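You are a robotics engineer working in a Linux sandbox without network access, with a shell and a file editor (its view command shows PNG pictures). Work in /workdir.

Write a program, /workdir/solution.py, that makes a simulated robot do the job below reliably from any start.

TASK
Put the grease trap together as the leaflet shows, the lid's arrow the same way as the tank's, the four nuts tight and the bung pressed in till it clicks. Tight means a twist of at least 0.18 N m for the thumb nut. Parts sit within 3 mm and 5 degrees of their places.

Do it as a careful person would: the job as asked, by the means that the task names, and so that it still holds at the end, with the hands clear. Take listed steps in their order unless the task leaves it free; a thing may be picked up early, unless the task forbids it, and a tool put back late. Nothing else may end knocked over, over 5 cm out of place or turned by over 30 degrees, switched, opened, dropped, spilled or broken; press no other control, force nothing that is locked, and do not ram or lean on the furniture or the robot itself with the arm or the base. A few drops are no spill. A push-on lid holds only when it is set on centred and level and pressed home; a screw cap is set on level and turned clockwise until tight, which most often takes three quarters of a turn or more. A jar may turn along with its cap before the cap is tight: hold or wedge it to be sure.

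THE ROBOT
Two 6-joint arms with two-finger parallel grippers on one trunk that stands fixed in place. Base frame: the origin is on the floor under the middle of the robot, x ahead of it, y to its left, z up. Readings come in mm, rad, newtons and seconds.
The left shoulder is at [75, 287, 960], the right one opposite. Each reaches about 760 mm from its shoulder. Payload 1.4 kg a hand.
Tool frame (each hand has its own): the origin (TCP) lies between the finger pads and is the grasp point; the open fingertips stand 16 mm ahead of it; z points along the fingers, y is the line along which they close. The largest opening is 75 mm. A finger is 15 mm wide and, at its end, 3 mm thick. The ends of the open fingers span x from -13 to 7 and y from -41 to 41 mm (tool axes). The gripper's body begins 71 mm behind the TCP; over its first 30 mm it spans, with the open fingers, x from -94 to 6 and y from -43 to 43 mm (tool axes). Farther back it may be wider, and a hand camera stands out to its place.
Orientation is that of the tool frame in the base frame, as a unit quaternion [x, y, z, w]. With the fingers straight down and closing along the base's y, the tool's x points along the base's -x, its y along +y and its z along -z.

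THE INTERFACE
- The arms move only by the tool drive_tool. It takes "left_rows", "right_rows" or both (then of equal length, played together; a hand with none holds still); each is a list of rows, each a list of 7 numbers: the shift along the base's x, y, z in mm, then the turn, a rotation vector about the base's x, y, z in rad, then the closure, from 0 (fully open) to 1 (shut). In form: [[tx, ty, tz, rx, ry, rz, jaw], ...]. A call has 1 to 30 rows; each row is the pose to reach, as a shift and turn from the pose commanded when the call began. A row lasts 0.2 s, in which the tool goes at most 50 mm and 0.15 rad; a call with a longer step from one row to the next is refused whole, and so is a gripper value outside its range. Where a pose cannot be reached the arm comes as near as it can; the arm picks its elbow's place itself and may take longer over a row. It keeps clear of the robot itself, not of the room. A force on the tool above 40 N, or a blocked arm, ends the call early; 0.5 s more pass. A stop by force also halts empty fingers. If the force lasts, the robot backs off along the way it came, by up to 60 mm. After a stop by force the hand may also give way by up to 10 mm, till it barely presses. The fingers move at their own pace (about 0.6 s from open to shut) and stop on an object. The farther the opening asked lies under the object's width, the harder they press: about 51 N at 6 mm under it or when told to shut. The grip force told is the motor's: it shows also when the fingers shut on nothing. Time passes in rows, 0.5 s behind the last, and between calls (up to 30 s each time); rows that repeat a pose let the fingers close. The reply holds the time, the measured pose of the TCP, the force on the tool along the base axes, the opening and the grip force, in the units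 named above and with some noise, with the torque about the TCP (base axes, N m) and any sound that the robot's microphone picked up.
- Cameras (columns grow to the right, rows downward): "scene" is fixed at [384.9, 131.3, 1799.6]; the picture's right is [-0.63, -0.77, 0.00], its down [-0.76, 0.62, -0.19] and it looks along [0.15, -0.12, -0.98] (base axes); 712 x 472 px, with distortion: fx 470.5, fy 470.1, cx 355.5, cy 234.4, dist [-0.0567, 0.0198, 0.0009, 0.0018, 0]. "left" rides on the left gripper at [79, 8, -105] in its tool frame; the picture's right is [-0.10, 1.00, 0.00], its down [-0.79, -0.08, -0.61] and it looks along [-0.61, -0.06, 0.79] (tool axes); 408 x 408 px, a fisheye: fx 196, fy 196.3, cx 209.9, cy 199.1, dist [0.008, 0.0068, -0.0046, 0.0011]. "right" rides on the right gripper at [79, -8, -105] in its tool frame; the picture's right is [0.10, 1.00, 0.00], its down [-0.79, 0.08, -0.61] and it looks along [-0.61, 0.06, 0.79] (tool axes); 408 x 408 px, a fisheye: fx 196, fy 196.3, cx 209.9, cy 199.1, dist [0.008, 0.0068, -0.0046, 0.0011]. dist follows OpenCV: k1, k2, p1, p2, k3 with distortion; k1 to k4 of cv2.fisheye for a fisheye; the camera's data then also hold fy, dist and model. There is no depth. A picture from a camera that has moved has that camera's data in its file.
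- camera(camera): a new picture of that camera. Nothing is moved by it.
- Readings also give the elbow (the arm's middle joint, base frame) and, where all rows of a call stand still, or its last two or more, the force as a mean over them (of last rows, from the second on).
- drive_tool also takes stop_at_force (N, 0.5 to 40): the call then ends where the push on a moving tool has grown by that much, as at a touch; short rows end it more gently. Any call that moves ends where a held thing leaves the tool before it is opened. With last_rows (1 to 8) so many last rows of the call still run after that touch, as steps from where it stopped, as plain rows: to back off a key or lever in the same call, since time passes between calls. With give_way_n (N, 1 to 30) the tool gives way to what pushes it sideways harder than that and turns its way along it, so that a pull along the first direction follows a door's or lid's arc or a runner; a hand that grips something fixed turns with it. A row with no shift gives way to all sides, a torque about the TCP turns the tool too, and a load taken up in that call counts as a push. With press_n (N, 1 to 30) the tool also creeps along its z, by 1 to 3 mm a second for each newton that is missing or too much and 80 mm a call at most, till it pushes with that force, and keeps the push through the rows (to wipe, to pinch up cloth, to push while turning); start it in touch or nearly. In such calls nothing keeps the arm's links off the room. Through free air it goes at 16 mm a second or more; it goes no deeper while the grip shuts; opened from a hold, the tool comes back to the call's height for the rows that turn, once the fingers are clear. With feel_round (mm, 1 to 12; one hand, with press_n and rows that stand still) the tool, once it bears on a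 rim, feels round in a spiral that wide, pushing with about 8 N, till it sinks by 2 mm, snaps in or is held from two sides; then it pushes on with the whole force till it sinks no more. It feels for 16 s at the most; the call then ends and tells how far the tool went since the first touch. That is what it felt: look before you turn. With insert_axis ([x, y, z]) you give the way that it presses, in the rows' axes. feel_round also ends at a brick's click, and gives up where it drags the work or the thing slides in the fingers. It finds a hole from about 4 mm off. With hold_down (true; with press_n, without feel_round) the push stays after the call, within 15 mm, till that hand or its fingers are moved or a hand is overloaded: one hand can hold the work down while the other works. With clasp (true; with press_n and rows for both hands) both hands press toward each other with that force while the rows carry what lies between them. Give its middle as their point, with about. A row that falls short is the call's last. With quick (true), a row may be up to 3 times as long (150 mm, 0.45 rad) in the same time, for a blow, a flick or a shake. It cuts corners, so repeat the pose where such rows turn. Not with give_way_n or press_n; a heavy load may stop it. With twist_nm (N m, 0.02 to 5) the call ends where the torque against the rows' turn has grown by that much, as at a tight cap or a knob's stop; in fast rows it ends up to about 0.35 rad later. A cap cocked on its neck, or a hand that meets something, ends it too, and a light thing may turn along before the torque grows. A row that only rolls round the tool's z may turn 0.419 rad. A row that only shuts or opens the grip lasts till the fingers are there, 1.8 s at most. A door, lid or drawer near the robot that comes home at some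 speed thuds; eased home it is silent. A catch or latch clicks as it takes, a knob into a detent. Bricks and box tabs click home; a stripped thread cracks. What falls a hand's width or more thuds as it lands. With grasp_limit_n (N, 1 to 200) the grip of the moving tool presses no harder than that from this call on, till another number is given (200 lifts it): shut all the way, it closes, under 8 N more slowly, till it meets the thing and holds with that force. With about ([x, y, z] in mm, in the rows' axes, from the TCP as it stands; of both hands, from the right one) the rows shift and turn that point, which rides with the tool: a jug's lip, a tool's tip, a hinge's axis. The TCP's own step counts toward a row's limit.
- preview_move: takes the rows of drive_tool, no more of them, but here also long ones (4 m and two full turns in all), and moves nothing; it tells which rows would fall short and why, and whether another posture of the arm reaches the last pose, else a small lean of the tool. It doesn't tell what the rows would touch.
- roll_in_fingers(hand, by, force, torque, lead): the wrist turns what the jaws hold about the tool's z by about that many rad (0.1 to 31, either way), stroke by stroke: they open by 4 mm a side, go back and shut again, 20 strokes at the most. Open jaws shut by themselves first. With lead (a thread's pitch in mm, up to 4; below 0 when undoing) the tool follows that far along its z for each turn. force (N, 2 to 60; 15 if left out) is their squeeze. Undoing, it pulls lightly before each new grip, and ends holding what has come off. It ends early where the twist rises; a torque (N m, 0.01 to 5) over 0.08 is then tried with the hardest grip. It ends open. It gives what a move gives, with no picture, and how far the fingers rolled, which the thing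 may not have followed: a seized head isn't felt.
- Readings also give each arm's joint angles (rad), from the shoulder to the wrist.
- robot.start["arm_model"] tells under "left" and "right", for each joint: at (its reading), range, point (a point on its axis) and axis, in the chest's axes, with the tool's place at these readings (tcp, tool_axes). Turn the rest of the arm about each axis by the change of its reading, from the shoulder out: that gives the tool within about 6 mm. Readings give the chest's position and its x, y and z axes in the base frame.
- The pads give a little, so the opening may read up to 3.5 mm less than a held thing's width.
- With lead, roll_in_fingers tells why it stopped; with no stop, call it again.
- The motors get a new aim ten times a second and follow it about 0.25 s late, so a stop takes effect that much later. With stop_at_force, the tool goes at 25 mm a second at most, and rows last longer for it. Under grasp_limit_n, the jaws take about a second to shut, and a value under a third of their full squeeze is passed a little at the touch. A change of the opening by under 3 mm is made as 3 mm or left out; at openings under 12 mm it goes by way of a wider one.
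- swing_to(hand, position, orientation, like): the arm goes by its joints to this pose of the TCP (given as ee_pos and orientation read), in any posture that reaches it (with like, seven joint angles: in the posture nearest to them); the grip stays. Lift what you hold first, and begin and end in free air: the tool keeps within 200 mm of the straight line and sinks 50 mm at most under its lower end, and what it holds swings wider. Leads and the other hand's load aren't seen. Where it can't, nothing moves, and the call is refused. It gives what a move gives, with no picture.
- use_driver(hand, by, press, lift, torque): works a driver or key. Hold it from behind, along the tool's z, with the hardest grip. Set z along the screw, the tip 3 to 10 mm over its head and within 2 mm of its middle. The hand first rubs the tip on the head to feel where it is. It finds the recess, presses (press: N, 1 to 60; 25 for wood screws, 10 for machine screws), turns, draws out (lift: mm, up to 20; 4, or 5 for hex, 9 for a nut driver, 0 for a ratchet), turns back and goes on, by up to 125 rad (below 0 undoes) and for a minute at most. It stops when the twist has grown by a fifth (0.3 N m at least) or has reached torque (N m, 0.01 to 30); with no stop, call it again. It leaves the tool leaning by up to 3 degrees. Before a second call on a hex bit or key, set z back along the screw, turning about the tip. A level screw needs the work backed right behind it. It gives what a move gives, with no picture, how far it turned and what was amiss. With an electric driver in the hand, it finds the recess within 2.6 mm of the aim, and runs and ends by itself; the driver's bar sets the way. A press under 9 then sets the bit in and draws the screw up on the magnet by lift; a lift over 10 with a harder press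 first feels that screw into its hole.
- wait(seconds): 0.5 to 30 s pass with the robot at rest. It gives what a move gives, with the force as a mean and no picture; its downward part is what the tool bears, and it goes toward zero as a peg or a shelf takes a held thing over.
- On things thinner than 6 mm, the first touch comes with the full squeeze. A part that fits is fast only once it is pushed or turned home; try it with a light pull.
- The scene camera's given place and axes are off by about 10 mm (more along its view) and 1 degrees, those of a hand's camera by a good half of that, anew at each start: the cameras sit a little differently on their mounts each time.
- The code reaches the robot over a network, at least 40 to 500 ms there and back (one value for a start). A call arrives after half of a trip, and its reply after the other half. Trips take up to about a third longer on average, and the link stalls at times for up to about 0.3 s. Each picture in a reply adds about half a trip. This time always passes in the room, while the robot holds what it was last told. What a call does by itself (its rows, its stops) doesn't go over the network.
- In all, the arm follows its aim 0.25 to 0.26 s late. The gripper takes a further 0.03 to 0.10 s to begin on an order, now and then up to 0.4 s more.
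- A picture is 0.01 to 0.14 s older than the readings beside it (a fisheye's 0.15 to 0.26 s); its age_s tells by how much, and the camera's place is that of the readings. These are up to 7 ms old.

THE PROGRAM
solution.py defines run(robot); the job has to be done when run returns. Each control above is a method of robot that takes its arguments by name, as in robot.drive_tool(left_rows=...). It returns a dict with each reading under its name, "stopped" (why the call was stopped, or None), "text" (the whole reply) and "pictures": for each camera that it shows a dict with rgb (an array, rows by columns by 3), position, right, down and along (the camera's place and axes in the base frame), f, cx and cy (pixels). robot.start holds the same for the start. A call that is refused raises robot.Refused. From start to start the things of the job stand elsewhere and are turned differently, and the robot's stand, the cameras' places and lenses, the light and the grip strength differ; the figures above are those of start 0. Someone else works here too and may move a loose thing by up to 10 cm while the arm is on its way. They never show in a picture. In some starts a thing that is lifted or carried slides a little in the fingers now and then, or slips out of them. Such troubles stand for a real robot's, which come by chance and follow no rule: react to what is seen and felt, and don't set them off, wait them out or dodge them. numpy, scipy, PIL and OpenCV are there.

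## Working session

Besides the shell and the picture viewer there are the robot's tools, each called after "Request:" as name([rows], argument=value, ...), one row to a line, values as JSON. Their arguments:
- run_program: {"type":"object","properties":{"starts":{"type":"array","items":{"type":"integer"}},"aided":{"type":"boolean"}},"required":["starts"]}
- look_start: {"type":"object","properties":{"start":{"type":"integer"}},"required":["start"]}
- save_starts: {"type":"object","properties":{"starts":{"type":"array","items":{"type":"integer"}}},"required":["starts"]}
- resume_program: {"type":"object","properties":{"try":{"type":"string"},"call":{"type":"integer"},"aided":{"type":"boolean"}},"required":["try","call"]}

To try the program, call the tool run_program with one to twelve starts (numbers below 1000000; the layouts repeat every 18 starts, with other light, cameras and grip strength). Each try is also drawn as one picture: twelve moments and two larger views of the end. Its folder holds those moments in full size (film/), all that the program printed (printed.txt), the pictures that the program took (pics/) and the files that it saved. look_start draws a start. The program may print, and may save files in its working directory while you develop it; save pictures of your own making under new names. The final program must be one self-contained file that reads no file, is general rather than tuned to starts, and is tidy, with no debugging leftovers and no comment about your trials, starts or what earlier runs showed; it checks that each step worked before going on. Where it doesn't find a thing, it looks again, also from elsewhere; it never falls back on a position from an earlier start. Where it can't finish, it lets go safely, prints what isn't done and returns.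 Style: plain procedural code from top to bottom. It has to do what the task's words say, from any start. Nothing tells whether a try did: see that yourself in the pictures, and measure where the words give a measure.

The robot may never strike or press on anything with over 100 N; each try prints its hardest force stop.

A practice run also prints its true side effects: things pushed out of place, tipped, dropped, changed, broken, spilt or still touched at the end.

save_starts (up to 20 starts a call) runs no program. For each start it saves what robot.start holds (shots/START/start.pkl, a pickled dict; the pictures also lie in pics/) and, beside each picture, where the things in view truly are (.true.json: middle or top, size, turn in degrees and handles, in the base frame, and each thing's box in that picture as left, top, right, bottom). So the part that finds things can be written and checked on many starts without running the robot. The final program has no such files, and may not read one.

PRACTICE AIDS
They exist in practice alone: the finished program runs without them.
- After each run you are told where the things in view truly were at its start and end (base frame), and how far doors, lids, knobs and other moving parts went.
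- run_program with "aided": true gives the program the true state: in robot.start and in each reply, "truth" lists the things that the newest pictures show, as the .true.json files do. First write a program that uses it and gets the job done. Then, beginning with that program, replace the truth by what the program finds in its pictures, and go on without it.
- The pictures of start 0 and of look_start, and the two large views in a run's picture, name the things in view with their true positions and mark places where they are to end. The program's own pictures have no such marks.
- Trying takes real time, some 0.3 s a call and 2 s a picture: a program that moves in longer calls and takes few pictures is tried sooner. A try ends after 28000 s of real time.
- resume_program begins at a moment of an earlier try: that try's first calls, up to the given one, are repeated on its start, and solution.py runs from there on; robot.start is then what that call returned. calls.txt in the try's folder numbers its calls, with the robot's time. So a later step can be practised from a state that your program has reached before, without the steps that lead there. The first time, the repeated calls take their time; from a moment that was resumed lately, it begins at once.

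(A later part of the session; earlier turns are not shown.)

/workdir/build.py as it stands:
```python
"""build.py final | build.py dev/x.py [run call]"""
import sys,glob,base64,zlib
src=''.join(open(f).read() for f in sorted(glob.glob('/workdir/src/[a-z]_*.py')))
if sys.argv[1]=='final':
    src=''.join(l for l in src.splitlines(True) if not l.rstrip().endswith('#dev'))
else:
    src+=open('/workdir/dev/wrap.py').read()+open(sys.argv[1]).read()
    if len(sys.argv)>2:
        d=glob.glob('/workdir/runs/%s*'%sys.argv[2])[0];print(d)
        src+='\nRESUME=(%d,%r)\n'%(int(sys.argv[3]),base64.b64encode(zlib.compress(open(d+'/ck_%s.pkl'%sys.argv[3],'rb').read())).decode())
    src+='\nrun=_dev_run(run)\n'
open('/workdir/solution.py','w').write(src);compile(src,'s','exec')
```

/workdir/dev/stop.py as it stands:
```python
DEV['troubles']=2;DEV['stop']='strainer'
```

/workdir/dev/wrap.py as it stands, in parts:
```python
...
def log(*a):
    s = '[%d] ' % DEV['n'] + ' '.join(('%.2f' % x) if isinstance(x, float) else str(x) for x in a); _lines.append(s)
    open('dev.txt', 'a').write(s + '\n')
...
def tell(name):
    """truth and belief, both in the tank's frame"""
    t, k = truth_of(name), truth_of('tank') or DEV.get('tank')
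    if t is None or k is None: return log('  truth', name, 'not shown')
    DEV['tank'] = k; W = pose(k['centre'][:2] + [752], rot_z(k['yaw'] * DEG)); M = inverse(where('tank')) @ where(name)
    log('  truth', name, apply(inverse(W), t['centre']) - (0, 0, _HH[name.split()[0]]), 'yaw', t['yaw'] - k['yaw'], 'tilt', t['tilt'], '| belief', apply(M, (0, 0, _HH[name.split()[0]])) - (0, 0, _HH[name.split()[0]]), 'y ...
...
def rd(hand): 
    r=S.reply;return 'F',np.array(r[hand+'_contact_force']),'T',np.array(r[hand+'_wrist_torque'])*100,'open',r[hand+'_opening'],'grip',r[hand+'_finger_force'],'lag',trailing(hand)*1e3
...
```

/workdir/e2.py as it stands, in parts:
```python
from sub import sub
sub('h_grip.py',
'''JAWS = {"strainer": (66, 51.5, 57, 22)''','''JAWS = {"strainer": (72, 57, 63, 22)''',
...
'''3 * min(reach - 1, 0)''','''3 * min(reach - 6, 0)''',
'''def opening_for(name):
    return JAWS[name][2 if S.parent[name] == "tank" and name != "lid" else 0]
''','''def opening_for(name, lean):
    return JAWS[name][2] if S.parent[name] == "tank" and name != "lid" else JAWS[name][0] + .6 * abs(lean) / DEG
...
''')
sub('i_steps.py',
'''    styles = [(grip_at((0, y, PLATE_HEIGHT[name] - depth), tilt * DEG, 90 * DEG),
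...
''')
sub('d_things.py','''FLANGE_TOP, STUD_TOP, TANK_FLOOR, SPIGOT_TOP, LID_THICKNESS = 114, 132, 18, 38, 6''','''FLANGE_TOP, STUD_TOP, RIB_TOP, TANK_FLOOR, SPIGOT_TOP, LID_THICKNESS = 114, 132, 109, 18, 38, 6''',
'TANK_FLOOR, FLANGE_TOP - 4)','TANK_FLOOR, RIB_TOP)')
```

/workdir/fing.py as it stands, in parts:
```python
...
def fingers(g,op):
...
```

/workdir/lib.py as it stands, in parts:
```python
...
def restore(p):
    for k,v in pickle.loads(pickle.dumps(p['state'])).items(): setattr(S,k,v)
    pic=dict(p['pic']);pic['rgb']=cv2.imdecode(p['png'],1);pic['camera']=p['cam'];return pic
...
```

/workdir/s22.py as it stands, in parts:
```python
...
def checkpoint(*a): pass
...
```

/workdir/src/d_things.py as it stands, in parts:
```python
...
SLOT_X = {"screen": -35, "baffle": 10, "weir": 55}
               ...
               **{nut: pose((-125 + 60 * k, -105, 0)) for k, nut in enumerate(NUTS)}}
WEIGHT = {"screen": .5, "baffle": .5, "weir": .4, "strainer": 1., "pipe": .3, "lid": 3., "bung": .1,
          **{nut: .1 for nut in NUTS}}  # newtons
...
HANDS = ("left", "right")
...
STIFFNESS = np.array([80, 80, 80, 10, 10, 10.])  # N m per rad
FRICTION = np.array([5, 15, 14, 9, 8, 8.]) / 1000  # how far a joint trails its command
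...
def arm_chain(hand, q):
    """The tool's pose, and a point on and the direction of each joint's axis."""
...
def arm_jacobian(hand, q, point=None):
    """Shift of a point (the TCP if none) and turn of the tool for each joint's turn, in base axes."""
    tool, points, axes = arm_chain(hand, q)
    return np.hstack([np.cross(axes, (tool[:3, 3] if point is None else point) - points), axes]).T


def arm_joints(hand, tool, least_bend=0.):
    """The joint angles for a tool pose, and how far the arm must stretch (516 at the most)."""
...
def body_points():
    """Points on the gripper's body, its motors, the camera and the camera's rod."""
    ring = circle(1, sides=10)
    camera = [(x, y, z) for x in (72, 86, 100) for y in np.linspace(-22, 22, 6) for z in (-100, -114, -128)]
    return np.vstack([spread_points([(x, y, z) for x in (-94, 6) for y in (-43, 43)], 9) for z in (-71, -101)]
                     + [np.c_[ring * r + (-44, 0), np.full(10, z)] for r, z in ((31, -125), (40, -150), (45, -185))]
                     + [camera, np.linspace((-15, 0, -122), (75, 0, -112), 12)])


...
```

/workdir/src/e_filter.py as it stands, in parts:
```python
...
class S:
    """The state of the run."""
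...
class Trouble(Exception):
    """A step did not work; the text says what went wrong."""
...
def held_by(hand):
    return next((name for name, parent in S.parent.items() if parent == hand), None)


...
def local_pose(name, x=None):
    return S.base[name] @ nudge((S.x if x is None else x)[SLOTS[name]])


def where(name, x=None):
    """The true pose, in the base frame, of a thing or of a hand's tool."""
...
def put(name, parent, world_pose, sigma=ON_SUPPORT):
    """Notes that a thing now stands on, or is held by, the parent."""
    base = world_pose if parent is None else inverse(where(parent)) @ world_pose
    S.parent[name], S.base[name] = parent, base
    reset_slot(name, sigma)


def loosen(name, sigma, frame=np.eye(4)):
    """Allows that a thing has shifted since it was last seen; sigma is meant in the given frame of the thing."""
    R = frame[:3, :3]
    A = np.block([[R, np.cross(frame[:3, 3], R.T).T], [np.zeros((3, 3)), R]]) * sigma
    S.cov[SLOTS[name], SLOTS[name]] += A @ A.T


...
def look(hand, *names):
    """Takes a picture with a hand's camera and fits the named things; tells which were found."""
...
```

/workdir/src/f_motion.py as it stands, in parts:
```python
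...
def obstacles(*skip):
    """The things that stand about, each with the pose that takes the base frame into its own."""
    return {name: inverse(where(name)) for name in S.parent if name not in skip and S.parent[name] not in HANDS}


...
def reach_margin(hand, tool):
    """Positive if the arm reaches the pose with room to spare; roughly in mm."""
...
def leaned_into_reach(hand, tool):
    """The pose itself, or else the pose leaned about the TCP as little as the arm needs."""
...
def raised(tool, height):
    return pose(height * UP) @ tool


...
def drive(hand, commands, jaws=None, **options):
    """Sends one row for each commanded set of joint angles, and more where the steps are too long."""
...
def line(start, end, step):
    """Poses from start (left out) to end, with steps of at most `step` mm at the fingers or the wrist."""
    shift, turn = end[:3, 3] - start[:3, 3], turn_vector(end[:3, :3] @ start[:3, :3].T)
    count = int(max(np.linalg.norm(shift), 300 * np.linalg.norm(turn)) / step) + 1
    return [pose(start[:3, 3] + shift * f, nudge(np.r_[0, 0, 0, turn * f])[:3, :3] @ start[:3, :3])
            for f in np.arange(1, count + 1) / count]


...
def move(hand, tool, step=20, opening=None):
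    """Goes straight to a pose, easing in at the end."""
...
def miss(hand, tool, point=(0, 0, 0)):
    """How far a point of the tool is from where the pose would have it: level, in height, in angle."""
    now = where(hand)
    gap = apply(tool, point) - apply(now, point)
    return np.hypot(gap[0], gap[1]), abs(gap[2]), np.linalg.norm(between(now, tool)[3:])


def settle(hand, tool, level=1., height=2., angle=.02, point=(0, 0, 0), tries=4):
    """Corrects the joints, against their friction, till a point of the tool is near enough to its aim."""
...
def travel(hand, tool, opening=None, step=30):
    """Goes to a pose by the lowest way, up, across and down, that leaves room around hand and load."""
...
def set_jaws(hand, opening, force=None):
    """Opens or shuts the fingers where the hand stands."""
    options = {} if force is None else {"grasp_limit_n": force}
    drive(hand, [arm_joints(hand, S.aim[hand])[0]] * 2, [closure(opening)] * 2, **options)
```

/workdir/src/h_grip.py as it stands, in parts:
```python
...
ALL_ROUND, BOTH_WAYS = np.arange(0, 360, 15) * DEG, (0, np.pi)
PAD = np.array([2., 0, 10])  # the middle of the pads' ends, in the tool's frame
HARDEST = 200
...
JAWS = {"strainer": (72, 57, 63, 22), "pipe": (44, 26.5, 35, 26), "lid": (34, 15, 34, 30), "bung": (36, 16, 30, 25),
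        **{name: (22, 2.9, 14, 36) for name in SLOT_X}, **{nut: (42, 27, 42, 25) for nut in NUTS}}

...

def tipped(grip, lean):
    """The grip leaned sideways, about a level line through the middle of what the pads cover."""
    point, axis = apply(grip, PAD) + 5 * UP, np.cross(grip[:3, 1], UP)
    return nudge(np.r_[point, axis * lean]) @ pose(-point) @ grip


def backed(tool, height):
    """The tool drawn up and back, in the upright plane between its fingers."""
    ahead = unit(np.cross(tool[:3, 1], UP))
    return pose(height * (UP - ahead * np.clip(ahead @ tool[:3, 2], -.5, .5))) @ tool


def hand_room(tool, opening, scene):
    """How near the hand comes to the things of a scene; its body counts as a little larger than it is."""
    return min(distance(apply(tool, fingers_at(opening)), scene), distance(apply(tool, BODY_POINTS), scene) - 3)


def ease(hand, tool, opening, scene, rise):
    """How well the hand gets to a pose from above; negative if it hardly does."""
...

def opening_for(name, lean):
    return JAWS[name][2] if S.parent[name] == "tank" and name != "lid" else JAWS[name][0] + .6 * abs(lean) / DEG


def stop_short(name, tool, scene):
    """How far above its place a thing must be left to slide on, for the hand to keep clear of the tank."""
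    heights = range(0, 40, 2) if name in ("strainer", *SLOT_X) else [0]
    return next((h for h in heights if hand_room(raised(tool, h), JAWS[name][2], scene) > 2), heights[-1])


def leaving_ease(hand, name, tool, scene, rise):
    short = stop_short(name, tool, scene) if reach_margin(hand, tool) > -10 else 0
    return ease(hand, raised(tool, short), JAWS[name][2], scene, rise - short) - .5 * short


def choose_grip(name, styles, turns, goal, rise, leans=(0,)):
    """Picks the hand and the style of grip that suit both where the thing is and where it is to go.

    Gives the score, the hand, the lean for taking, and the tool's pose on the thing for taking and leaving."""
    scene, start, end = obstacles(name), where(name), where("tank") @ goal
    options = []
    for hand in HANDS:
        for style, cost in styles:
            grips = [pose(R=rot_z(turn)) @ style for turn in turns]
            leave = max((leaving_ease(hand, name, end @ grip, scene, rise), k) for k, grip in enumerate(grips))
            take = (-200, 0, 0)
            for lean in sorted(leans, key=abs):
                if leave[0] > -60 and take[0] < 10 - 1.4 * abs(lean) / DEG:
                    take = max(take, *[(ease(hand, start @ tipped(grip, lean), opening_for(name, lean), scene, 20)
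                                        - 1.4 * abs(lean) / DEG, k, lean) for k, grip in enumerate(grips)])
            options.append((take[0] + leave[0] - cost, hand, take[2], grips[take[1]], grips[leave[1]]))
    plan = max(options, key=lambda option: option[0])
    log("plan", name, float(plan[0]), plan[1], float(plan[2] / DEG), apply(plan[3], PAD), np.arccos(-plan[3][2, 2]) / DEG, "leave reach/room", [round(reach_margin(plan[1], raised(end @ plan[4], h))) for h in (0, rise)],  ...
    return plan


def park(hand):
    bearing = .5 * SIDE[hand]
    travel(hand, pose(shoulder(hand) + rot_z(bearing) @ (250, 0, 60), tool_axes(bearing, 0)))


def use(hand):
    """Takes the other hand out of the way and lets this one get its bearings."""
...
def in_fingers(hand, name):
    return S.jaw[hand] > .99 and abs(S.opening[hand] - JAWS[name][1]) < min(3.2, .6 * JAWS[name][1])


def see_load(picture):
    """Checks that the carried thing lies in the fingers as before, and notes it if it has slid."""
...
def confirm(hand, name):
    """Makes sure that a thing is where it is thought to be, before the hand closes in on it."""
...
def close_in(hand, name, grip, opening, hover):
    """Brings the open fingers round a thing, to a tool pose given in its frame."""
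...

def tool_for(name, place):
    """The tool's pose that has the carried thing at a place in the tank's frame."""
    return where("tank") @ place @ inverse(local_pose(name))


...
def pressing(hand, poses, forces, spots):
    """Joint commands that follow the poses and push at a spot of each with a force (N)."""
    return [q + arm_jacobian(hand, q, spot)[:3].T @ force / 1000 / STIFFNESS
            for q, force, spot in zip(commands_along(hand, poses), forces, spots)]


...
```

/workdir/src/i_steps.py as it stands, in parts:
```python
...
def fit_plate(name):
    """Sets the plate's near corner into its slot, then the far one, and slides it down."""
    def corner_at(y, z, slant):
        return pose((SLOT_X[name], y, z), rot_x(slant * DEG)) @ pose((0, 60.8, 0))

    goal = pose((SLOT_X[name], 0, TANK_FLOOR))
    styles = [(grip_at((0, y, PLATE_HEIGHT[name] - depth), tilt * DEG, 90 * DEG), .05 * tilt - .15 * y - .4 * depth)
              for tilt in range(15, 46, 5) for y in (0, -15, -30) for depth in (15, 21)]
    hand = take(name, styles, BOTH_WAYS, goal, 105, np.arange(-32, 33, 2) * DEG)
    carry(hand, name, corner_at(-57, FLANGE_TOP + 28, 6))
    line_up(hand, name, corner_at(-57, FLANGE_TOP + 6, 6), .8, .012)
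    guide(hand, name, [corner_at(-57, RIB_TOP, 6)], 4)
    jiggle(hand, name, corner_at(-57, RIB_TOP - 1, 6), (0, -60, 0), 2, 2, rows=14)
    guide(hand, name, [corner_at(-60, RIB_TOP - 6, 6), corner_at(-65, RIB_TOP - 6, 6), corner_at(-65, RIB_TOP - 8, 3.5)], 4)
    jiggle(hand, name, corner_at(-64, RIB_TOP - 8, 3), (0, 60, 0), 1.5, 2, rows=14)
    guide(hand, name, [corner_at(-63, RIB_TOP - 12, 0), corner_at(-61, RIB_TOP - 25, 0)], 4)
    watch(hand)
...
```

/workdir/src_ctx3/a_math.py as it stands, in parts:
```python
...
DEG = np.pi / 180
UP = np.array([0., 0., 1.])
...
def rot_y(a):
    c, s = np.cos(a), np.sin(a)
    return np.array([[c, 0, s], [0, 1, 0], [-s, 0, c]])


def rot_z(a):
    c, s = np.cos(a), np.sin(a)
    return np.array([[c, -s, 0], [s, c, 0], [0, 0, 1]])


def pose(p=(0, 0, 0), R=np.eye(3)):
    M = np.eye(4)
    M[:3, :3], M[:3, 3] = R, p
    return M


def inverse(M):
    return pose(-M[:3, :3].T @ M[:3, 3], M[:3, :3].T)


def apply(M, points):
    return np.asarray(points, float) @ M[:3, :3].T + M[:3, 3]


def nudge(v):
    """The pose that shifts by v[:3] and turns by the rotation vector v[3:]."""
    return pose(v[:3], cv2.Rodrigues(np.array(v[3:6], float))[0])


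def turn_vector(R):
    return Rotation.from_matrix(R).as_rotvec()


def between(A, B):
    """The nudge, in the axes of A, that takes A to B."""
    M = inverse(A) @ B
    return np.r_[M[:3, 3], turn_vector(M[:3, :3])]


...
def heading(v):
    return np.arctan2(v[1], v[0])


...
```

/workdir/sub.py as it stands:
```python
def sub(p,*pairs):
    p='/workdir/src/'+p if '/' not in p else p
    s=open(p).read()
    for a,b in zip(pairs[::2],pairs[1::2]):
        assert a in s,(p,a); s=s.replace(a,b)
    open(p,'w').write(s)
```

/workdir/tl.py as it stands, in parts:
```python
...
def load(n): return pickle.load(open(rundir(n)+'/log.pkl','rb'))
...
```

View /workdir/v/a.png

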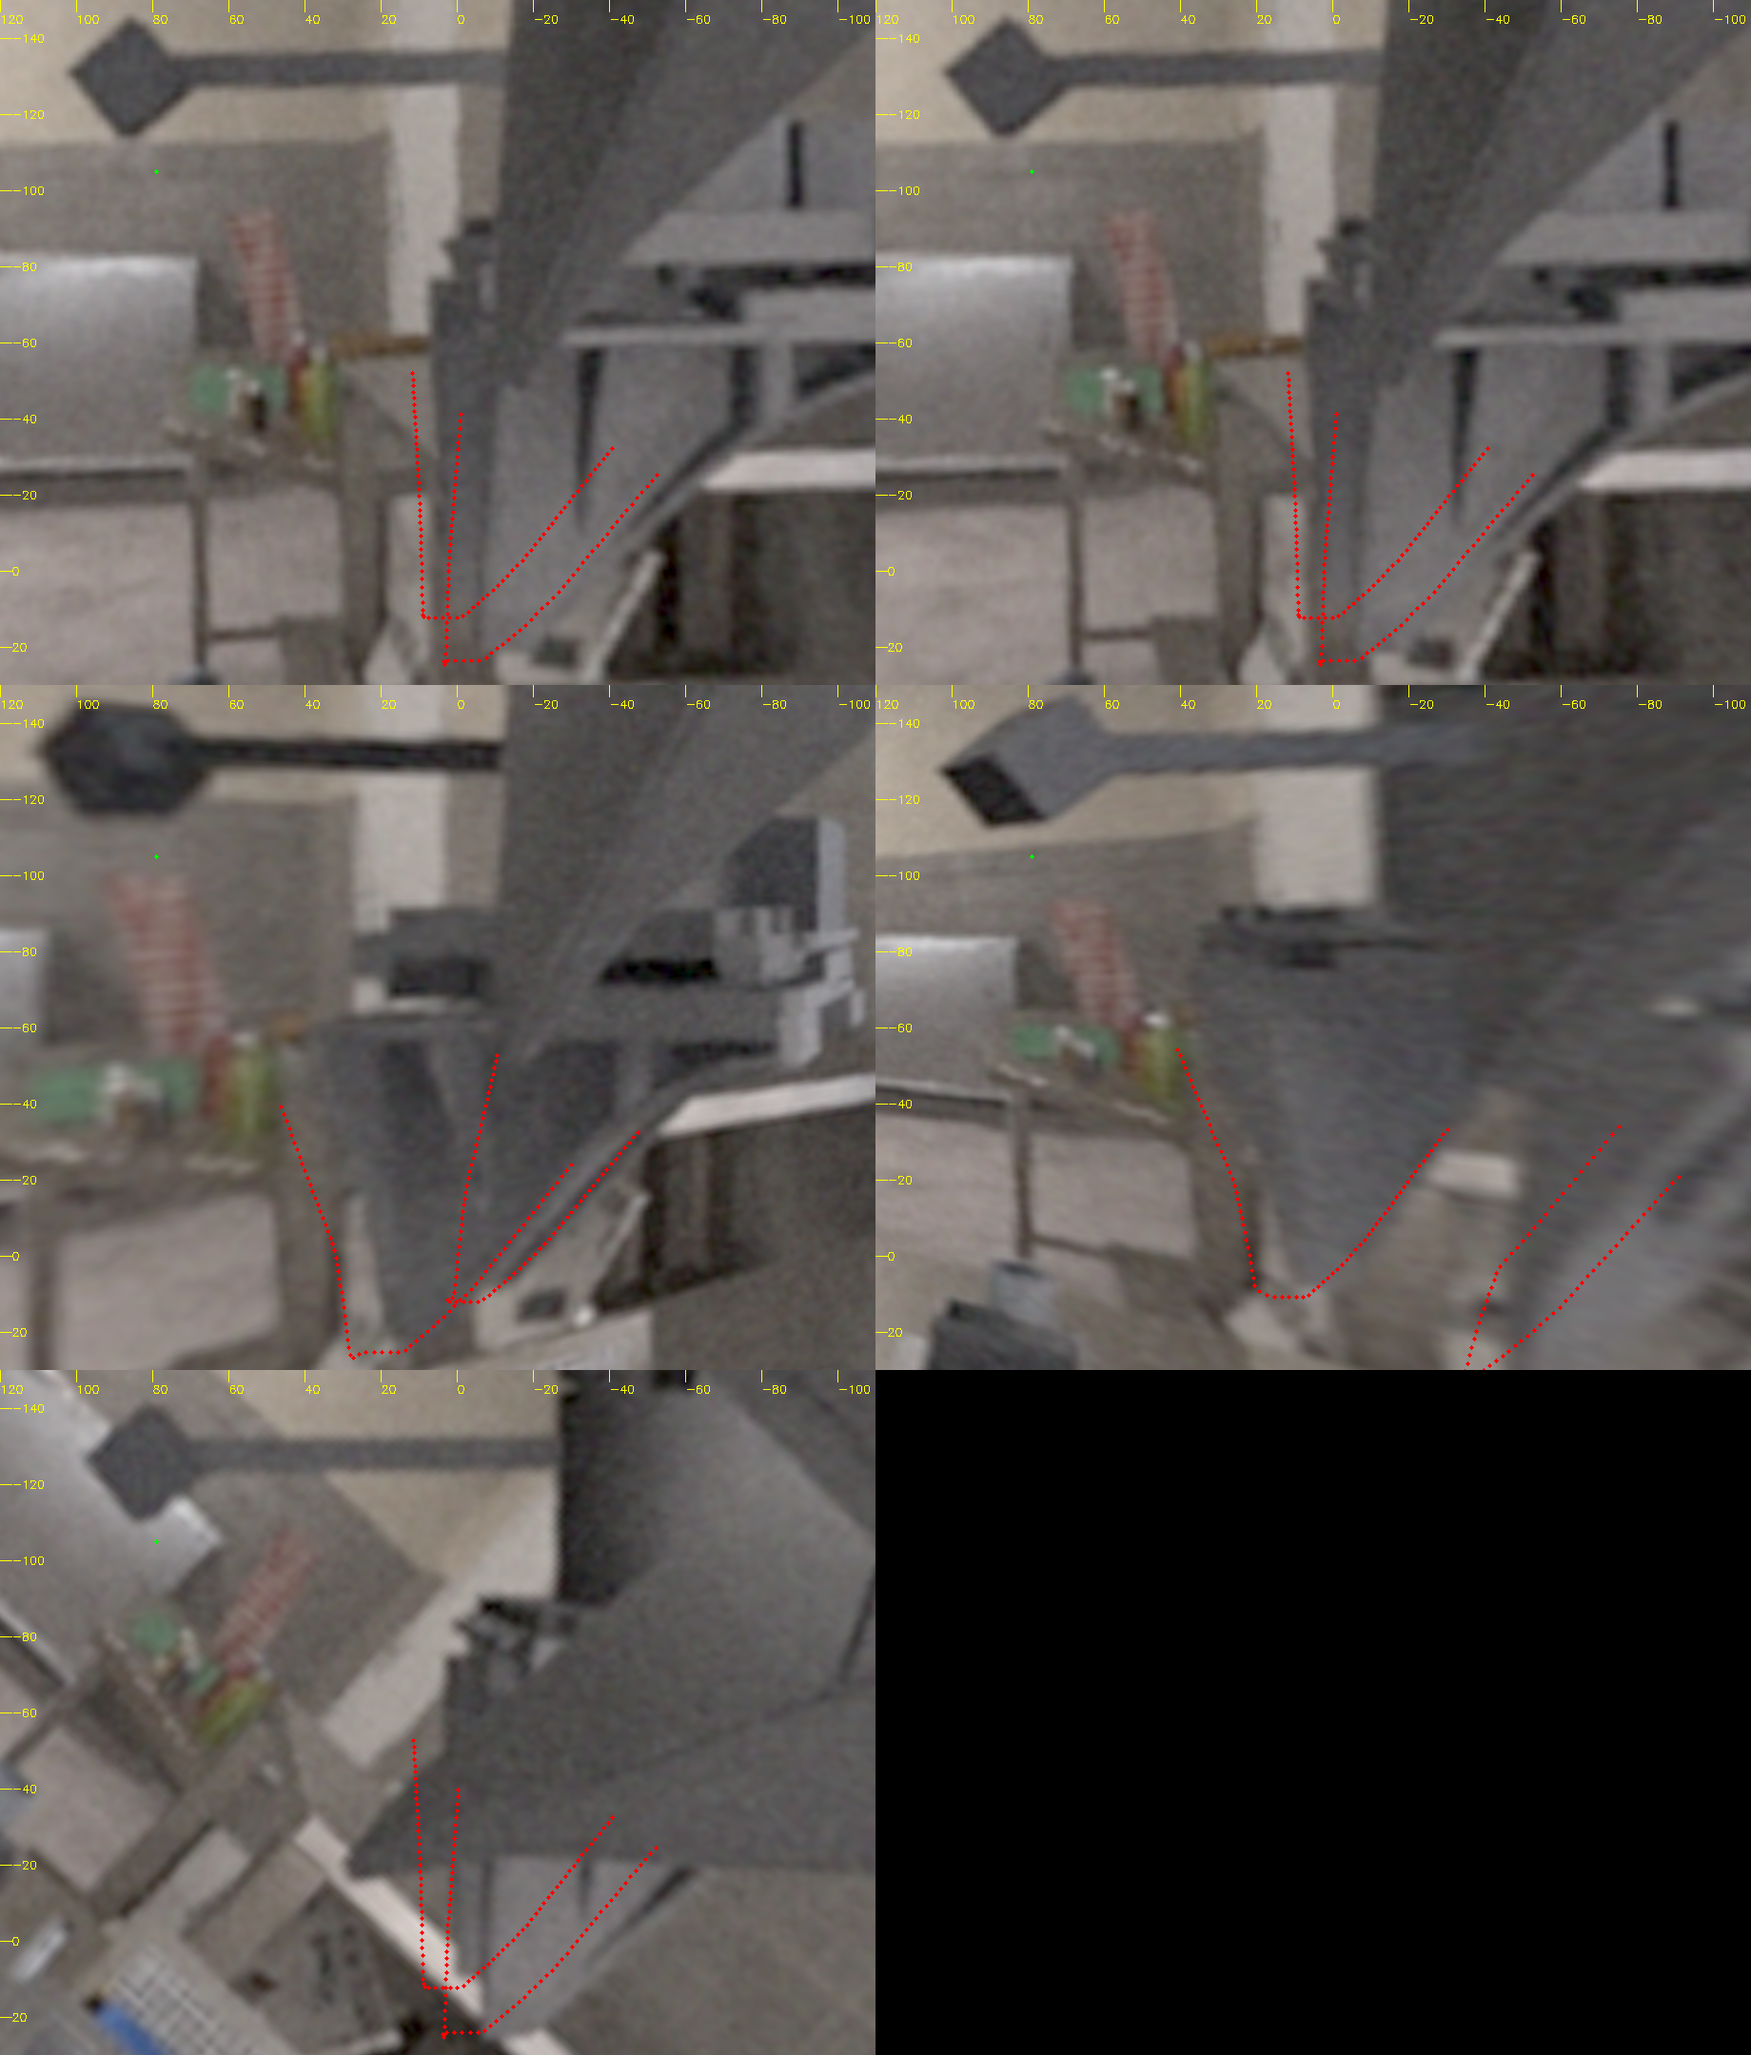

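```bash
cd /workdir && cp -r src src_ctx4
python3 - <<'E'
from sub import sub
sub('d_things.py','''    camera = [(x, y, z) for x in (72, 86, 100) for y in np.linspace(-22, 22, 6) for z in (-100, -114, -128)]
''','''    camera = [(90 + 16 * np.cos(a), y, -127 + 16 * np.sin(a)) for a in np.arange(4) * 90 * DEG for y in (-20, -7, 7, 20)]
''','''np.linspace((-15, 0, -122), (75, 0, -112), 12)])''','''np.linspace((-15, 0, -126), (75, 0, -126), 12)])''')
sub('h_grip.py','''def tipped(grip, lean):
    """The grip leaned sideways, about a level line through the middle of what the pads cover."""
    point, axis = apply(grip, PAD) + 5 * UP, np.cross(grip[:3, 1], UP)
    return nudge(np.r_[point, axis * lean]) @ pose(-point) @ grip


''','',
'''def opening_for(name, lean):
    return JAWS[name][2] if S.parent[name] == "tank" and name != "lid" else JAWS[name][0] + .6 * abs(lean) / DEG
''','''def opening_for(name):
    return JAWS[name][2 if S.parent[name] == "tank" and name != "lid" else 0]
''',
'''def choose_grip(name, styles, turns, goal, rise, leans=(0,)):
    """Picks the hand and the style of grip that suit both where the thing is and where it is to go.

    Gives the score, the hand, the lean for taking, and the tool's pose on the thing for taking and leaving."""
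    scene, start, end = obstacles(name), where(name), where("tank") @ goal
''','''def choose_grip(name, styles, turns, goal, rise):
    """Picks the hand and the style of grip that suit both where the thing is and where it is to go.

    Gives the score, the hand, the pose that the thing is gripped in (a plate may lean a little in its rack),
    and the tool's pose on the thing for taking and for leaving."""
    scene, end = obstacles(name), where("tank") @ goal
    starts = [(0, np.eye(4))]
    if name in SLOT_X and S.parent[name] == "board":
        upright = pose(R=where(name)[:3, :3].T @ rot_z(heading(where(name)[:3, 0])))
        starts = [(1.5 * abs(lean), upright @ pose(R=rot_y(lean * DEG))) for lean in (0, -2.5, 2.5)]
''',
'''            take = (-200, 0, 0)
            for lean in sorted(leans, key=abs):
                if leave[0] > -60 and take[0] < 10 - 1.4 * abs(lean) / DEG:
                    take = max(take, *[(ease(hand, start @ tipped(grip, lean), opening_for(name, lean), scene, 20)
                                        - 1.4 * abs(lean) / DEG, k, lean) for k, grip in enumerate(grips)])
            options.append((take[0] + leave[0] - cost, hand, take[2], grips[take[1]], grips[leave[1]]))
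    plan = max(options, key=lambda option: option[0])
    log("plan", name, float(plan[0]), plan[1], float(plan[2] / DEG), apply(plan[3], PAD), np.arccos(-plan[3][2, 2]) / DEG,''',
'''            for extra, lean in starts:
                take = max((ease(hand, where(name) @ lean @ grip, opening_for(name), scene, 20), k)
                           for k, grip in enumerate(grips))
                options.append((take[0] + leave[0] - cost - extra, hand, lean, grips[take[1]], grips[leave[1]]))
    plan = max(options, key=lambda option: option[0])
    log("plan", name, float(plan[0]), plan[1], turn_vector(plan[2][:3, :3]) / DEG, apply(plan[3], PAD), np.arccos(-plan[3][2, 2]) / DEG, "take reach/room", round(reach_margin(plan[1], where(name) @ plan[2] @ plan[3])), round(hand_room(where(name) @ plan[2] @ plan[3], opening_for(name), scene), 1), "short", stop_short(name, end @ plan[4], scene),''')
E
sed -n '/^def close_in/,/^def tool_for/p' src/h_grip.py | head -5; cat s22.py
```

```text
def close_in(hand, name, grip, opening, hover):
    """Brings the open fingers round a thing, to a tool pose given in its frame."""
    use(hand)
    loosen(name, (1, 1, 0, 0, 2 * DEG * (name in SLOT_X), .5 * DEG))
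    travel(hand, leaned_into_reach(hand, raised(backed(where(name) @ grip, hover), 30)), opening)
exec(open("lib.py").read())
import time
def checkpoint(*a): pass
np.set_printoptions(precision=0,suppress=True,linewidth=200)
class Stop(Exception): pass
def close_in(hand,name,grip,opening,hover):
    T=where(name)@grip;print('     reach',round(reach_margin(hand,T)),round(reach_margin(hand,raised(T,hover))),'room %.1f'%hand_room(T,opening,obstacles(name)),'t=%.1f'%(time.time()-t0));raise Stop
def draw_near(k): pass
def use(h): pass
for n in (14,2,1,4,11):
    ideal(n);S.oriented=list(HANDS);print('start',n)
    for f,a,goal in [(fit_plate,p,pose((SLOT_X[p],0,18))) for p in SLOT_X]+[(fit_strainer,'strainer',pose((-73,0,18),rot_z(90*DEG))),(fit_pipe,'pipe',pose((84,0,18))),(fit_lid,'lid',pose((0,0,114)))]:
        t0=time.time()
        try: f(a)
        except Stop: pass
        put(a,'tank',where('tank')@goal)
```

```bash
cd /workdir && python3 - <<'E'
exec(open('/workdir/lib.py').read())
np.set_printoptions(precision=2,suppress=True,linewidth=200)
import collections
D=collections.defaultdict(list)
for r in ('029_start6','028_start6','029_start14','030_start1'):
    L=pickle.load(open('runs/%s/log.pkl'%r,'rb'))
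    for p in L['pics']:
        restore(p)
        for h in HANDS:
            n=held_by(h)
            if h!=getattr(S,'working',None): continue
            q=S.q[h]
            if n:
                if where(n)[2,3]<752+114 : continue
                mid=apply(where(h),local_pose(n)[:3,3])
            else:
                if S.jaw[h]>.99: continue
                mid=apply(where(h),(0,0,50))
            lag=arm_joints(h,S.aim[h])[0]-q
            a=arm_jacobian(h,q,apply(arm_chain(h,q)[0],apply(inverse(where(h)),mid)))[2]/1000/STIFFNESS
            D[r,n].append((a/FRICTION,lag/FRICTION))
for k,v in D.items():
    A=np.array([x[0] for x in v]);B=np.array([x[1] for x in v])
    print(k,len(v),'W=%.2f'%((A*B).sum()/(A*A).sum()),'per joint',(A*B).sum(0)/((A*A).sum(0)+1e-9))
E
```

```text
('029_start6', None) 35 W=0.20 per joint [ 0.   -1.09  0.76  0.19  0.72  5.04]
('029_start6', 'screen') 6 W=0.85 per joint [ 0.    0.56  2.34  0.76  1.98 27.49]
('029_start6', 'baffle') 4 W=0.59 per joint [ 0.    2.74 -0.06  0.41  1.3   8.94]
('029_start6', 'weir') 7 W=1.14 per joint [ 0.    2.72 -1.46  1.09  3.3  13.24]
('028_start6', None) 14 W=0.15 per joint [ 0.   -0.63  1.5   0.13  1.49  5.4 ]
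('028_start6', 'screen') 25 W=1.27 per joint [ 0.    2.66  0.09  1.2   1.92 39.59]
('029_start14', None) 14 W=-0.08 per joint [ 0.   -0.54  2.77 -0.25 -0.06  5.56]
('029_start14', 'screen') 10 W=1.42 per joint [0.   1.93 2.03 1.36 1.45 0.56]
('030_start1', None) 7 W=0.38 per joint [ 0.   -0.07 -0.48  0.43  0.57  1.38]
('030_start1', 'screen') 8 W=1.59 per joint [ 0.    1.43 -0.37  1.6   1.97 14.02]
```

```bash
cd /workdir && python3 - <<'E'
from sub import sub
s=open('src/h_grip.py').read()
a=s.index('def choose_grip'); b=s.index('def park(')
s=s[:a]+'''def stand(name):
    """The pose of a thing if it stood quite upright."""
    return pose(where(name)[:3, 3], rot_z(heading(where(name)[:3, 0])))


def choose_grip(name, styles, turns, goal, rise):
    """Picks the hand and the style of grip that suit both where the thing is and where it is to go.

    Gives the score, the hand, and the tool's pose on the thing for taking and for leaving.
    A plate may be taken with the little lean that its rack allows."""
    scene, start, end = obstacles(name), stand(name), where("tank") @ goal
    leans = (0, -2.5, 2.5) if name in SLOT_X and S.parent[name] == "board" else (0,)
    options = []
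    for hand in HANDS:
        for style, cost in styles:
            grips = [pose(R=rot_z(turn)) @ style for turn in turns]
            leave, k = max((leaving_ease(hand, name, end @ grip, scene, rise), k) for k, grip in enumerate(grips))
            takes = [(pose(R=rot_y(lean * DEG)) @ grip, 1.5 * abs(lean)) for lean in leans for grip in grips]
            options += [(ease(hand, start @ grip, opening_for(name), scene, 20) - extra + leave - cost, hand, grip, grips[k])
                        for grip, extra in takes]
    plan = max(options, key=lambda option: option[0])
    log("plan", name, float(plan[0]), plan[1], "lean %.1f" % (plan[2][2, 1] / DEG), apply(plan[2], PAD), np.arccos(-plan[3][2, 2]) / DEG, "take reach/room", round(reach_margin(plan[1], start @ plan[2])), round(hand_room(start @ plan[2], opening_for(name), scene), 1), "short", stop_short(name, end @ plan[3], scene), "leave reach/room", [round(reach_margin(plan[1], raised(end @ plan[3], h))) for h in (0, rise)], round(hand_room(end @ plan[3], JAWS[name][2], scene), 1))  #dev
    return plan


'''+s[b:]
a=s.index('def close_in'); b=s.index('def tool_for(')
s=s[:a]+'''def close_in(hand, name, grip, opening, hover):
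    """Brings the open fingers round a thing, to a tool pose given in its frame."""
    use(hand)
    loosen(name, (1, 1, 0, 0, 2 * DEG * (name in SLOT_X), .5 * DEG))
    travel(hand, leaned_into_reach(hand, raised(backed(stand(name) @ grip, hover), 30)), opening)
    confirm(hand, name)
    move(hand, backed(stand(name) @ grip, hover), 10)
    confirm(hand, name)
    settle(hand, backed(stand(name) @ grip, hover), 1.5, 4)
    tell(name) if name != "tank" else 0  #dev
    move(hand, stand(name) @ grip, 8)
    for _ in range(3):
        look(hand, "board", *{"tank", name})
        log("closing in", between(stand(name) @ grip, where(hand)) * (1, 1, 1, 57, 57, 57), *rd(hand))  #dev
        if (np.array(miss(hand, stand(name) @ grip, PAD)) < (1.2, 1.8, .018)).all():
            break
        settle(hand, stand(name) @ grip, 1, 1.5, .015, PAD)
    log("closed in", between(stand(name) @ grip, where(hand)) * (1, 1, 1, 57, 57, 57))  #dev
    if max(miss(hand, stand(name) @ grip, PAD)) > 6:
        raise Trouble(f"the fingers do not get round the {name}")


def lift_out(hand, name):
    """Lifts the thing just gripped straight up, pulling a little harder while it sticks."""
    start, foot = where(hand), where(name)[2, 3]
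    for pull in (0, 1.5, 3, 5):
        poses = line(where(hand), raised(start, 26), 5)
        drive(hand, pressing(hand, poses, [pull * UP] * len(poses), [where(name)[:3, 3]] * len(poses)))
        log("lifted", float(pull), where(name)[2, 3] - foot, between(raised(start, 26), where(hand)) * (1, 1, 1, 57, 57, 57), *rd(hand))  #dev
        if where(name)[2, 3] > foot + 20:
            return True
    return False


def take(name, styles, turns, goal, rise):
    """Grips a thing, unless it is held already, lifts it a little and notes how it lies between the fingers."""
    if S.parent[name] in HANDS:
        return S.parent[name]
    score, hand, grip, leave = choose_grip(name, styles, turns, goal, rise)
    if hand not in S.oriented:
        use(hand)
        score, hand, grip, leave = choose_grip(name, styles, turns, goal, rise)
    if score < -100:
        raise Trouble(f"no hand reaches both the {name} and its place")
    close_in(hand, name, grip, opening_for(name), JAWS[name][3])
    checkpoint("round " + name)  #dev
    lies, support, place = inverse(where(hand)) @ stand(name) @ grip, S.parent[name], where(name)
    set_jaws(hand, 0, HARDEST)
    log("shut", *rd(hand))  #dev
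    if not in_fingers(hand, name):
        raise Trouble(f"the {name} is not in the fingers")
    if support == "board":
        S.source[name] = place
    lies = pose(lies[:3, 3] * (1, 0, 1), rot_y(turn_vector(lies[:3, :3])[1]))
    put(name, hand, where(hand) @ lies @ inverse(leave), np.zeros(6))
    loosen(name, (.7, .3, .7, .5 * DEG, .7 * DEG, .5 * DEG), leave @ pose(PAD))
    if not lift_out(hand, name) or not in_fingers(hand, name):
        put(name, support, place)
        raise Trouble(f"the {name} does not come up")
    move(hand, leaned_into_reach(hand, backed(where(hand), 12)), 7)
    look(hand, "board", name)
    see_load(S.picture)
    tell(name)  #dev
    checkpoint("took " + name)  #dev
    return hand


'''+s[b:]
open('src/h_grip.py','w').write(s)
sub('h_grip.py','**{name: (22, 2.9, 14, 36)','**{name: (26, 2.9, 14, 36)')
sub('d_things.py','"screen": .5, "baffle": .5, "weir": .4,','"screen": 1.1, "baffle": .8, "weir": .8,')
sub('i_steps.py','''              for tilt in range(15, 46, 5) for y in (0, -15, -30) for depth in (15, 21)]
    hand = take(name, styles, BOTH_WAYS, goal, 105, np.arange(-32, 33, 2) * DEG)''','''              for tilt in range(16, 77, 4) for y in (0, -15, -30, -42, -50) for depth in (15, 21)]
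    hand = take(name, styles, BOTH_WAYS, goal, 105)''')
E
sed -i 's/for n in (14,2,1,4,11):/for n in (14,2,10,17,1,4,8,11,6):/; s/+\[(fit_strainer.*\]:/:/' s22.py; python3 s22.py | grep -v "^     reach"; python3 s22.py | grep "^     reach" | head -3
```

```text
start 14
plan screen -29.71 left lean -2.5 [ -3. -50.  75.] 76.00 take reach/room 5 3.40 short 26 leave reach/room [50, 79] -1.30
plan baffle 18.00 left lean -2.5 [-3.  0. 71.] 40.00 take reach/room 21 13.40 short 0 leave reach/room [168, 121] 17.70
plan weir -11.20 left lean 0.0 [  0. -30.  57.] 56.00 take reach/room 8 5.10 short 30 leave reach/room [128, 128] -0.90
start 2
plan screen -12.26 left lean -2.5 [ -3. -42.  75.] 72.00 take reach/room 13 10.60 short 24 leave reach/room [47, 87] -1.30
plan baffle 21.80 left lean 0.0 [ 0.  0. 71.] 40.00 take reach/room 21 12.60 short 0 leave reach/room [177, 128] 17.70
plan weir -6.06 left lean 0.0 [  0. -30.  57.] 56.00 take reach/room 23 5.10 short 30 leave reach/room [133, 133] -0.90
start 10
plan screen -12.81 left lean -2.5 [ -3. -42.  75.] 72.00 take reach/room 13 10.60 short 24 leave reach/room [44, 86] -1.30
plan baffle 22.53 left lean 0.0 [ 0.  0. 71.] 40.00 take reach/room 25 12.60 short 0 leave reach/room [183, 134] 17.70
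plan weir -6.22 left lean 0.0 [  0. -30.  57.] 56.00 take reach/room 24 5.10 short 30 leave reach/room [128, 128] -0.90
start 17
plan screen -7.98 left lean 0.0 [  0. -42.  75.] 72.00 take reach/room 16 10.70 short 24 leave reach/room [31, 75] -1.30
plan baffle 24.30 left lean 0.0 [ 0.  0. 71.] 36.00 take reach/room 29 22.00 short 0 leave reach/room [183, 132] 19.10
plan weir -1.81 left lean -2.5 [ -2. -15.  57.] 36.00 take reach/room 5 7.70 short 0 leave reach/room [161, 116] 5.00
start 1
plan screen -4.88 left lean -2.5 [ -3. -30.  75.] 56.00 take reach/room 8 6.90 short 12 leave reach/room [80, 136] -0.90
plan baffle 24.62 left lean 0.0 [ 0.  0. 71.] 36.00 take reach/room 30 22.00 short 0 leave reach/room [177, 127] 19.10
plan weir 6.73 left lean -2.5 [ -2. -15.  57.] 36.00 take reach/room 8 7.70 short 0 leave reach/room [159, 114] 5.00
start 4
plan screen -2.01 left lean -2.5 [ -3. -30.  75.] 56.00 take reach/room 17 6.90 short 12 leave reach/room [66, 124] -0.90
plan baffle 24.93 left lean 0.0 [ 0.  0. 71.] 32.00 take reach/room 33 22.00 short 0 leave reach/room [179, 127] 19.10
plan weir 12.00 left lean -2.5 [-2.  0. 57.] 36.00 take reach/room 14 7.70 short 0 leave reach/room [164, 119] 12.20
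start 8
plan screen 0.51 left lean 0.0 [  0. -30.  75.] 56.00 take reach/room 10 6.90 short 12 leave reach/room [99, 148] -0.90
plan baffle 25.20 left lean 0.0 [ 0.  0. 71.] 36.00 take reach/room 24 22.00 short 0 leave reach/room [154, 107] 19.10
plan weir 4.68 left lean -2.5 [ -2. -15.  57.] 36.00 take reach/room 6 7.70 short 0 leave reach/room [143, 101] 5.00
start 11
plan screen 27.03 right lean 0.0 [ 0.  0. 69.] 28.00 take reach/room 162 23.90 short 0 leave reach/room [69, 28] 23.10
plan baffle 27.57 right lean 0.0 [ 0.  0. 71.] 20.00 take reach/room 120 25.30 short 0 leave reach/room [66, 24] 21.90
plan weir 27.60 right lean 0.0 [ 0.  0. 51.] 16.00 take reach/room 114 26.70 short 0 leave reach/room [80, 41] 16.10
start 6
plan screen 20.70 right lean 0.0 [ 0.  0. 69.] 44.00 take reach/room 133 11.90 short 0 leave reach/room [42, 10] 13.10
plan baffle 24.63 right lean 0.0 [ 0.  0. 71.] 40.00 take reach/room 107 12.60 short 0 leave reach/room [54, 19] 17.70
plan weir 24.34 right lean 0.0 [ 0.  0. 51.] 32.00 take reach/room 84 12.50 short 0 leave reach/room [50, 17] 14.30
     reach 5 3 room 3.4 t=2.5
     reach 21 12 room 13.4 t=3.7
     reach 8 3 room 5.1 t=4.1
```

```bash
cd /workdir && echo "DEV['troubles']=2;DEV['stop']='weir'" > dev/stop.py && python3 build.py dev/stop.py
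```

```text
(no output)
```

Request:
run_program(starts=[14,1], aided=true)

```text
start 14: the program ran to its end; ended at 148 s after 96 calls; force stops 0; side effects: gt baffle is still touched; picture: runs/033_start14/film.png
truly, at the start (base frame, mm): grease trap tank middle [472.0, 393.0, 818.0], turned -37.0 degrees; perforated screen middle [719.0, 240.0, 797.0], turned -37.0 degrees; arched baffle middle [638.0, 299.0, 798.0], turned -37.0 degrees; low weir middle [679.0, 270.0, 788.0], turned -37.0 degrees; crumb strainer middle [575.0, 171.0, 798.0], turned 53.0 degrees; outlet pipe middle [663.0, 106.0, 792.0], turned -37.0 degrees; trap lid middle [236.0, 516.0, 768.0], turned 53.0 degrees; thumb nut middle [284.0, 350.0, 761.0], turned -37.0 degrees; thumb nut middle [332.0, 314.0, 761.0], turned -37.0 degrees; thumb nut middle [380.0, 278.0, 761.0], turned -37.0 degrees; thumb nut middle [428.0, 242.0, 761.0], turned -37.0 degrees; inspection bung middle [476.0, 207.0, 765.0], turned -37.0 degrees; white parts board middle [447.0, 360.0, 754.0], turned -37.0 degrees
truly, at the end (base frame, mm): grease trap tank middle [472.0, 393.0, 818.0], turned -37.0 degrees; perforated screen middle [443.0, 414.0, 815.0], turned -37.0 degrees; arched baffle middle [479.0, 386.0, 884.0], turned -36.0 degrees; low weir middle [679.0, 269.0, 788.0], turned -37.0 degrees; crumb strainer middle [575.0, 171.0, 798.0], turned 53.0 degrees; outlet pipe middle [663.0, 106.0, 792.0], turned -37.0 degrees; trap lid middle [236.0, 516.0, 768.0], turned 53.0 degrees; thumb nut middle [284.0, 350.0, 761.0], turned -37.0 degrees; thumb nut middle [332.0, 314.0, 761.0], turned -37.0 degrees; thumb nut middle [380.0, 278.0, 761.0], turned -37.0 degrees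; thumb nut middle [428.0, 242.0, 761.0], turned -37.0 degrees; inspection bung middle [476.0, 207.0, 765.0], turned -37.0 degrees; white parts board middle [447.0, 360.0, 754.0], turned -37.0 degrees; grease trap leaflet middle [646.0, 622.0, 873.0], turned -40.0 degrees
baffle: the baffle does not enter its slot
baffle: the baffle does not enter its slot
EXC SystemExit()

start 1: the program ran to its end; ended at 96 s after 60 calls; force stops 0; side effects: gt screen is still touched; picture: runs/033_start1/film.png
truly, at the start (base frame, mm): grease trap tank middle [463.0, 373.0, 818.0], turned -46.0 degrees; perforated screen middle [682.0, 182.0, 797.0], turned -46.0 degrees; arched baffle middle [613.0, 254.0, 798.0], turned -46.0 degrees; low weir middle [648.0, 218.0, 788.0], turned -46.0 degrees; crumb strainer middle [529.0, 137.0, 798.0], turned 44.0 degrees; outlet pipe middle [606.0, 59.0, 792.0], turned -46.0 degrees; trap lid middle [250.0, 531.0, 768.0], turned 44.0 degrees; thumb nut middle [270.0, 360.0, 761.0], turned -46.0 degrees; thumb nut middle [312.0, 317.0, 761.0], turned -46.0 degrees; thumb nut middle [354.0, 274.0, 761.0], turned -46.0 degrees; thumb nut middle [396.0, 231.0, 761.0], turned -46.0 degrees; inspection bung middle [438.0, 188.0, 765.0], turned -46.0 degrees; white parts board middle [433.0, 344.0, 754.0], turned -46.0 degrees; grease trap leaflet middle [604.0, 667.0, 873.0], turned -30.0 degrees; tart middle [200.0, 741.0, 754.0], turned -168.0 degrees
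truly, at the end (base frame, mm): grease trap tank middle [463.0, 373.0, 818.0], turned -46.0 degrees; perforated screen middle [441.0, 395.0, 906.0], turned -44.0 degrees; arched baffle middle [613.0, 254.0, 798.0], turned -46.0 degrees; low weir middle [648.0, 218.0, 788.0], turned -46.0 degrees; crumb strainer middle [529.0, 137.0, 798.0], turned 44.0 degrees; outlet pipe middle [606.0, 59.0, 792.0], turned -46.0 degrees; trap lid middle [250.0, 531.0, 768.0], turned 44.0 degrees; thumb nut middle [312.0, 317.0, 761.0], turned -46.0 degrees; thumb nut middle [354.0, 274.0, 761.0], turned -46.0 degrees; thumb nut middle [396.0, 231.0, 761.0], turned -46.0 degrees; inspection bung middle [438.0, 188.0, 765.0], turned -46.0 degrees; white parts board middle [433.0, 344.0, 754.0], turned -46.0 degrees; grease trap leaflet middle [604.0, 667.0, 873.0], turned -30.0 degrees
screen: the screen does not enter its slot
screen: the screen does not enter its slot
EXC SystemExit()
```

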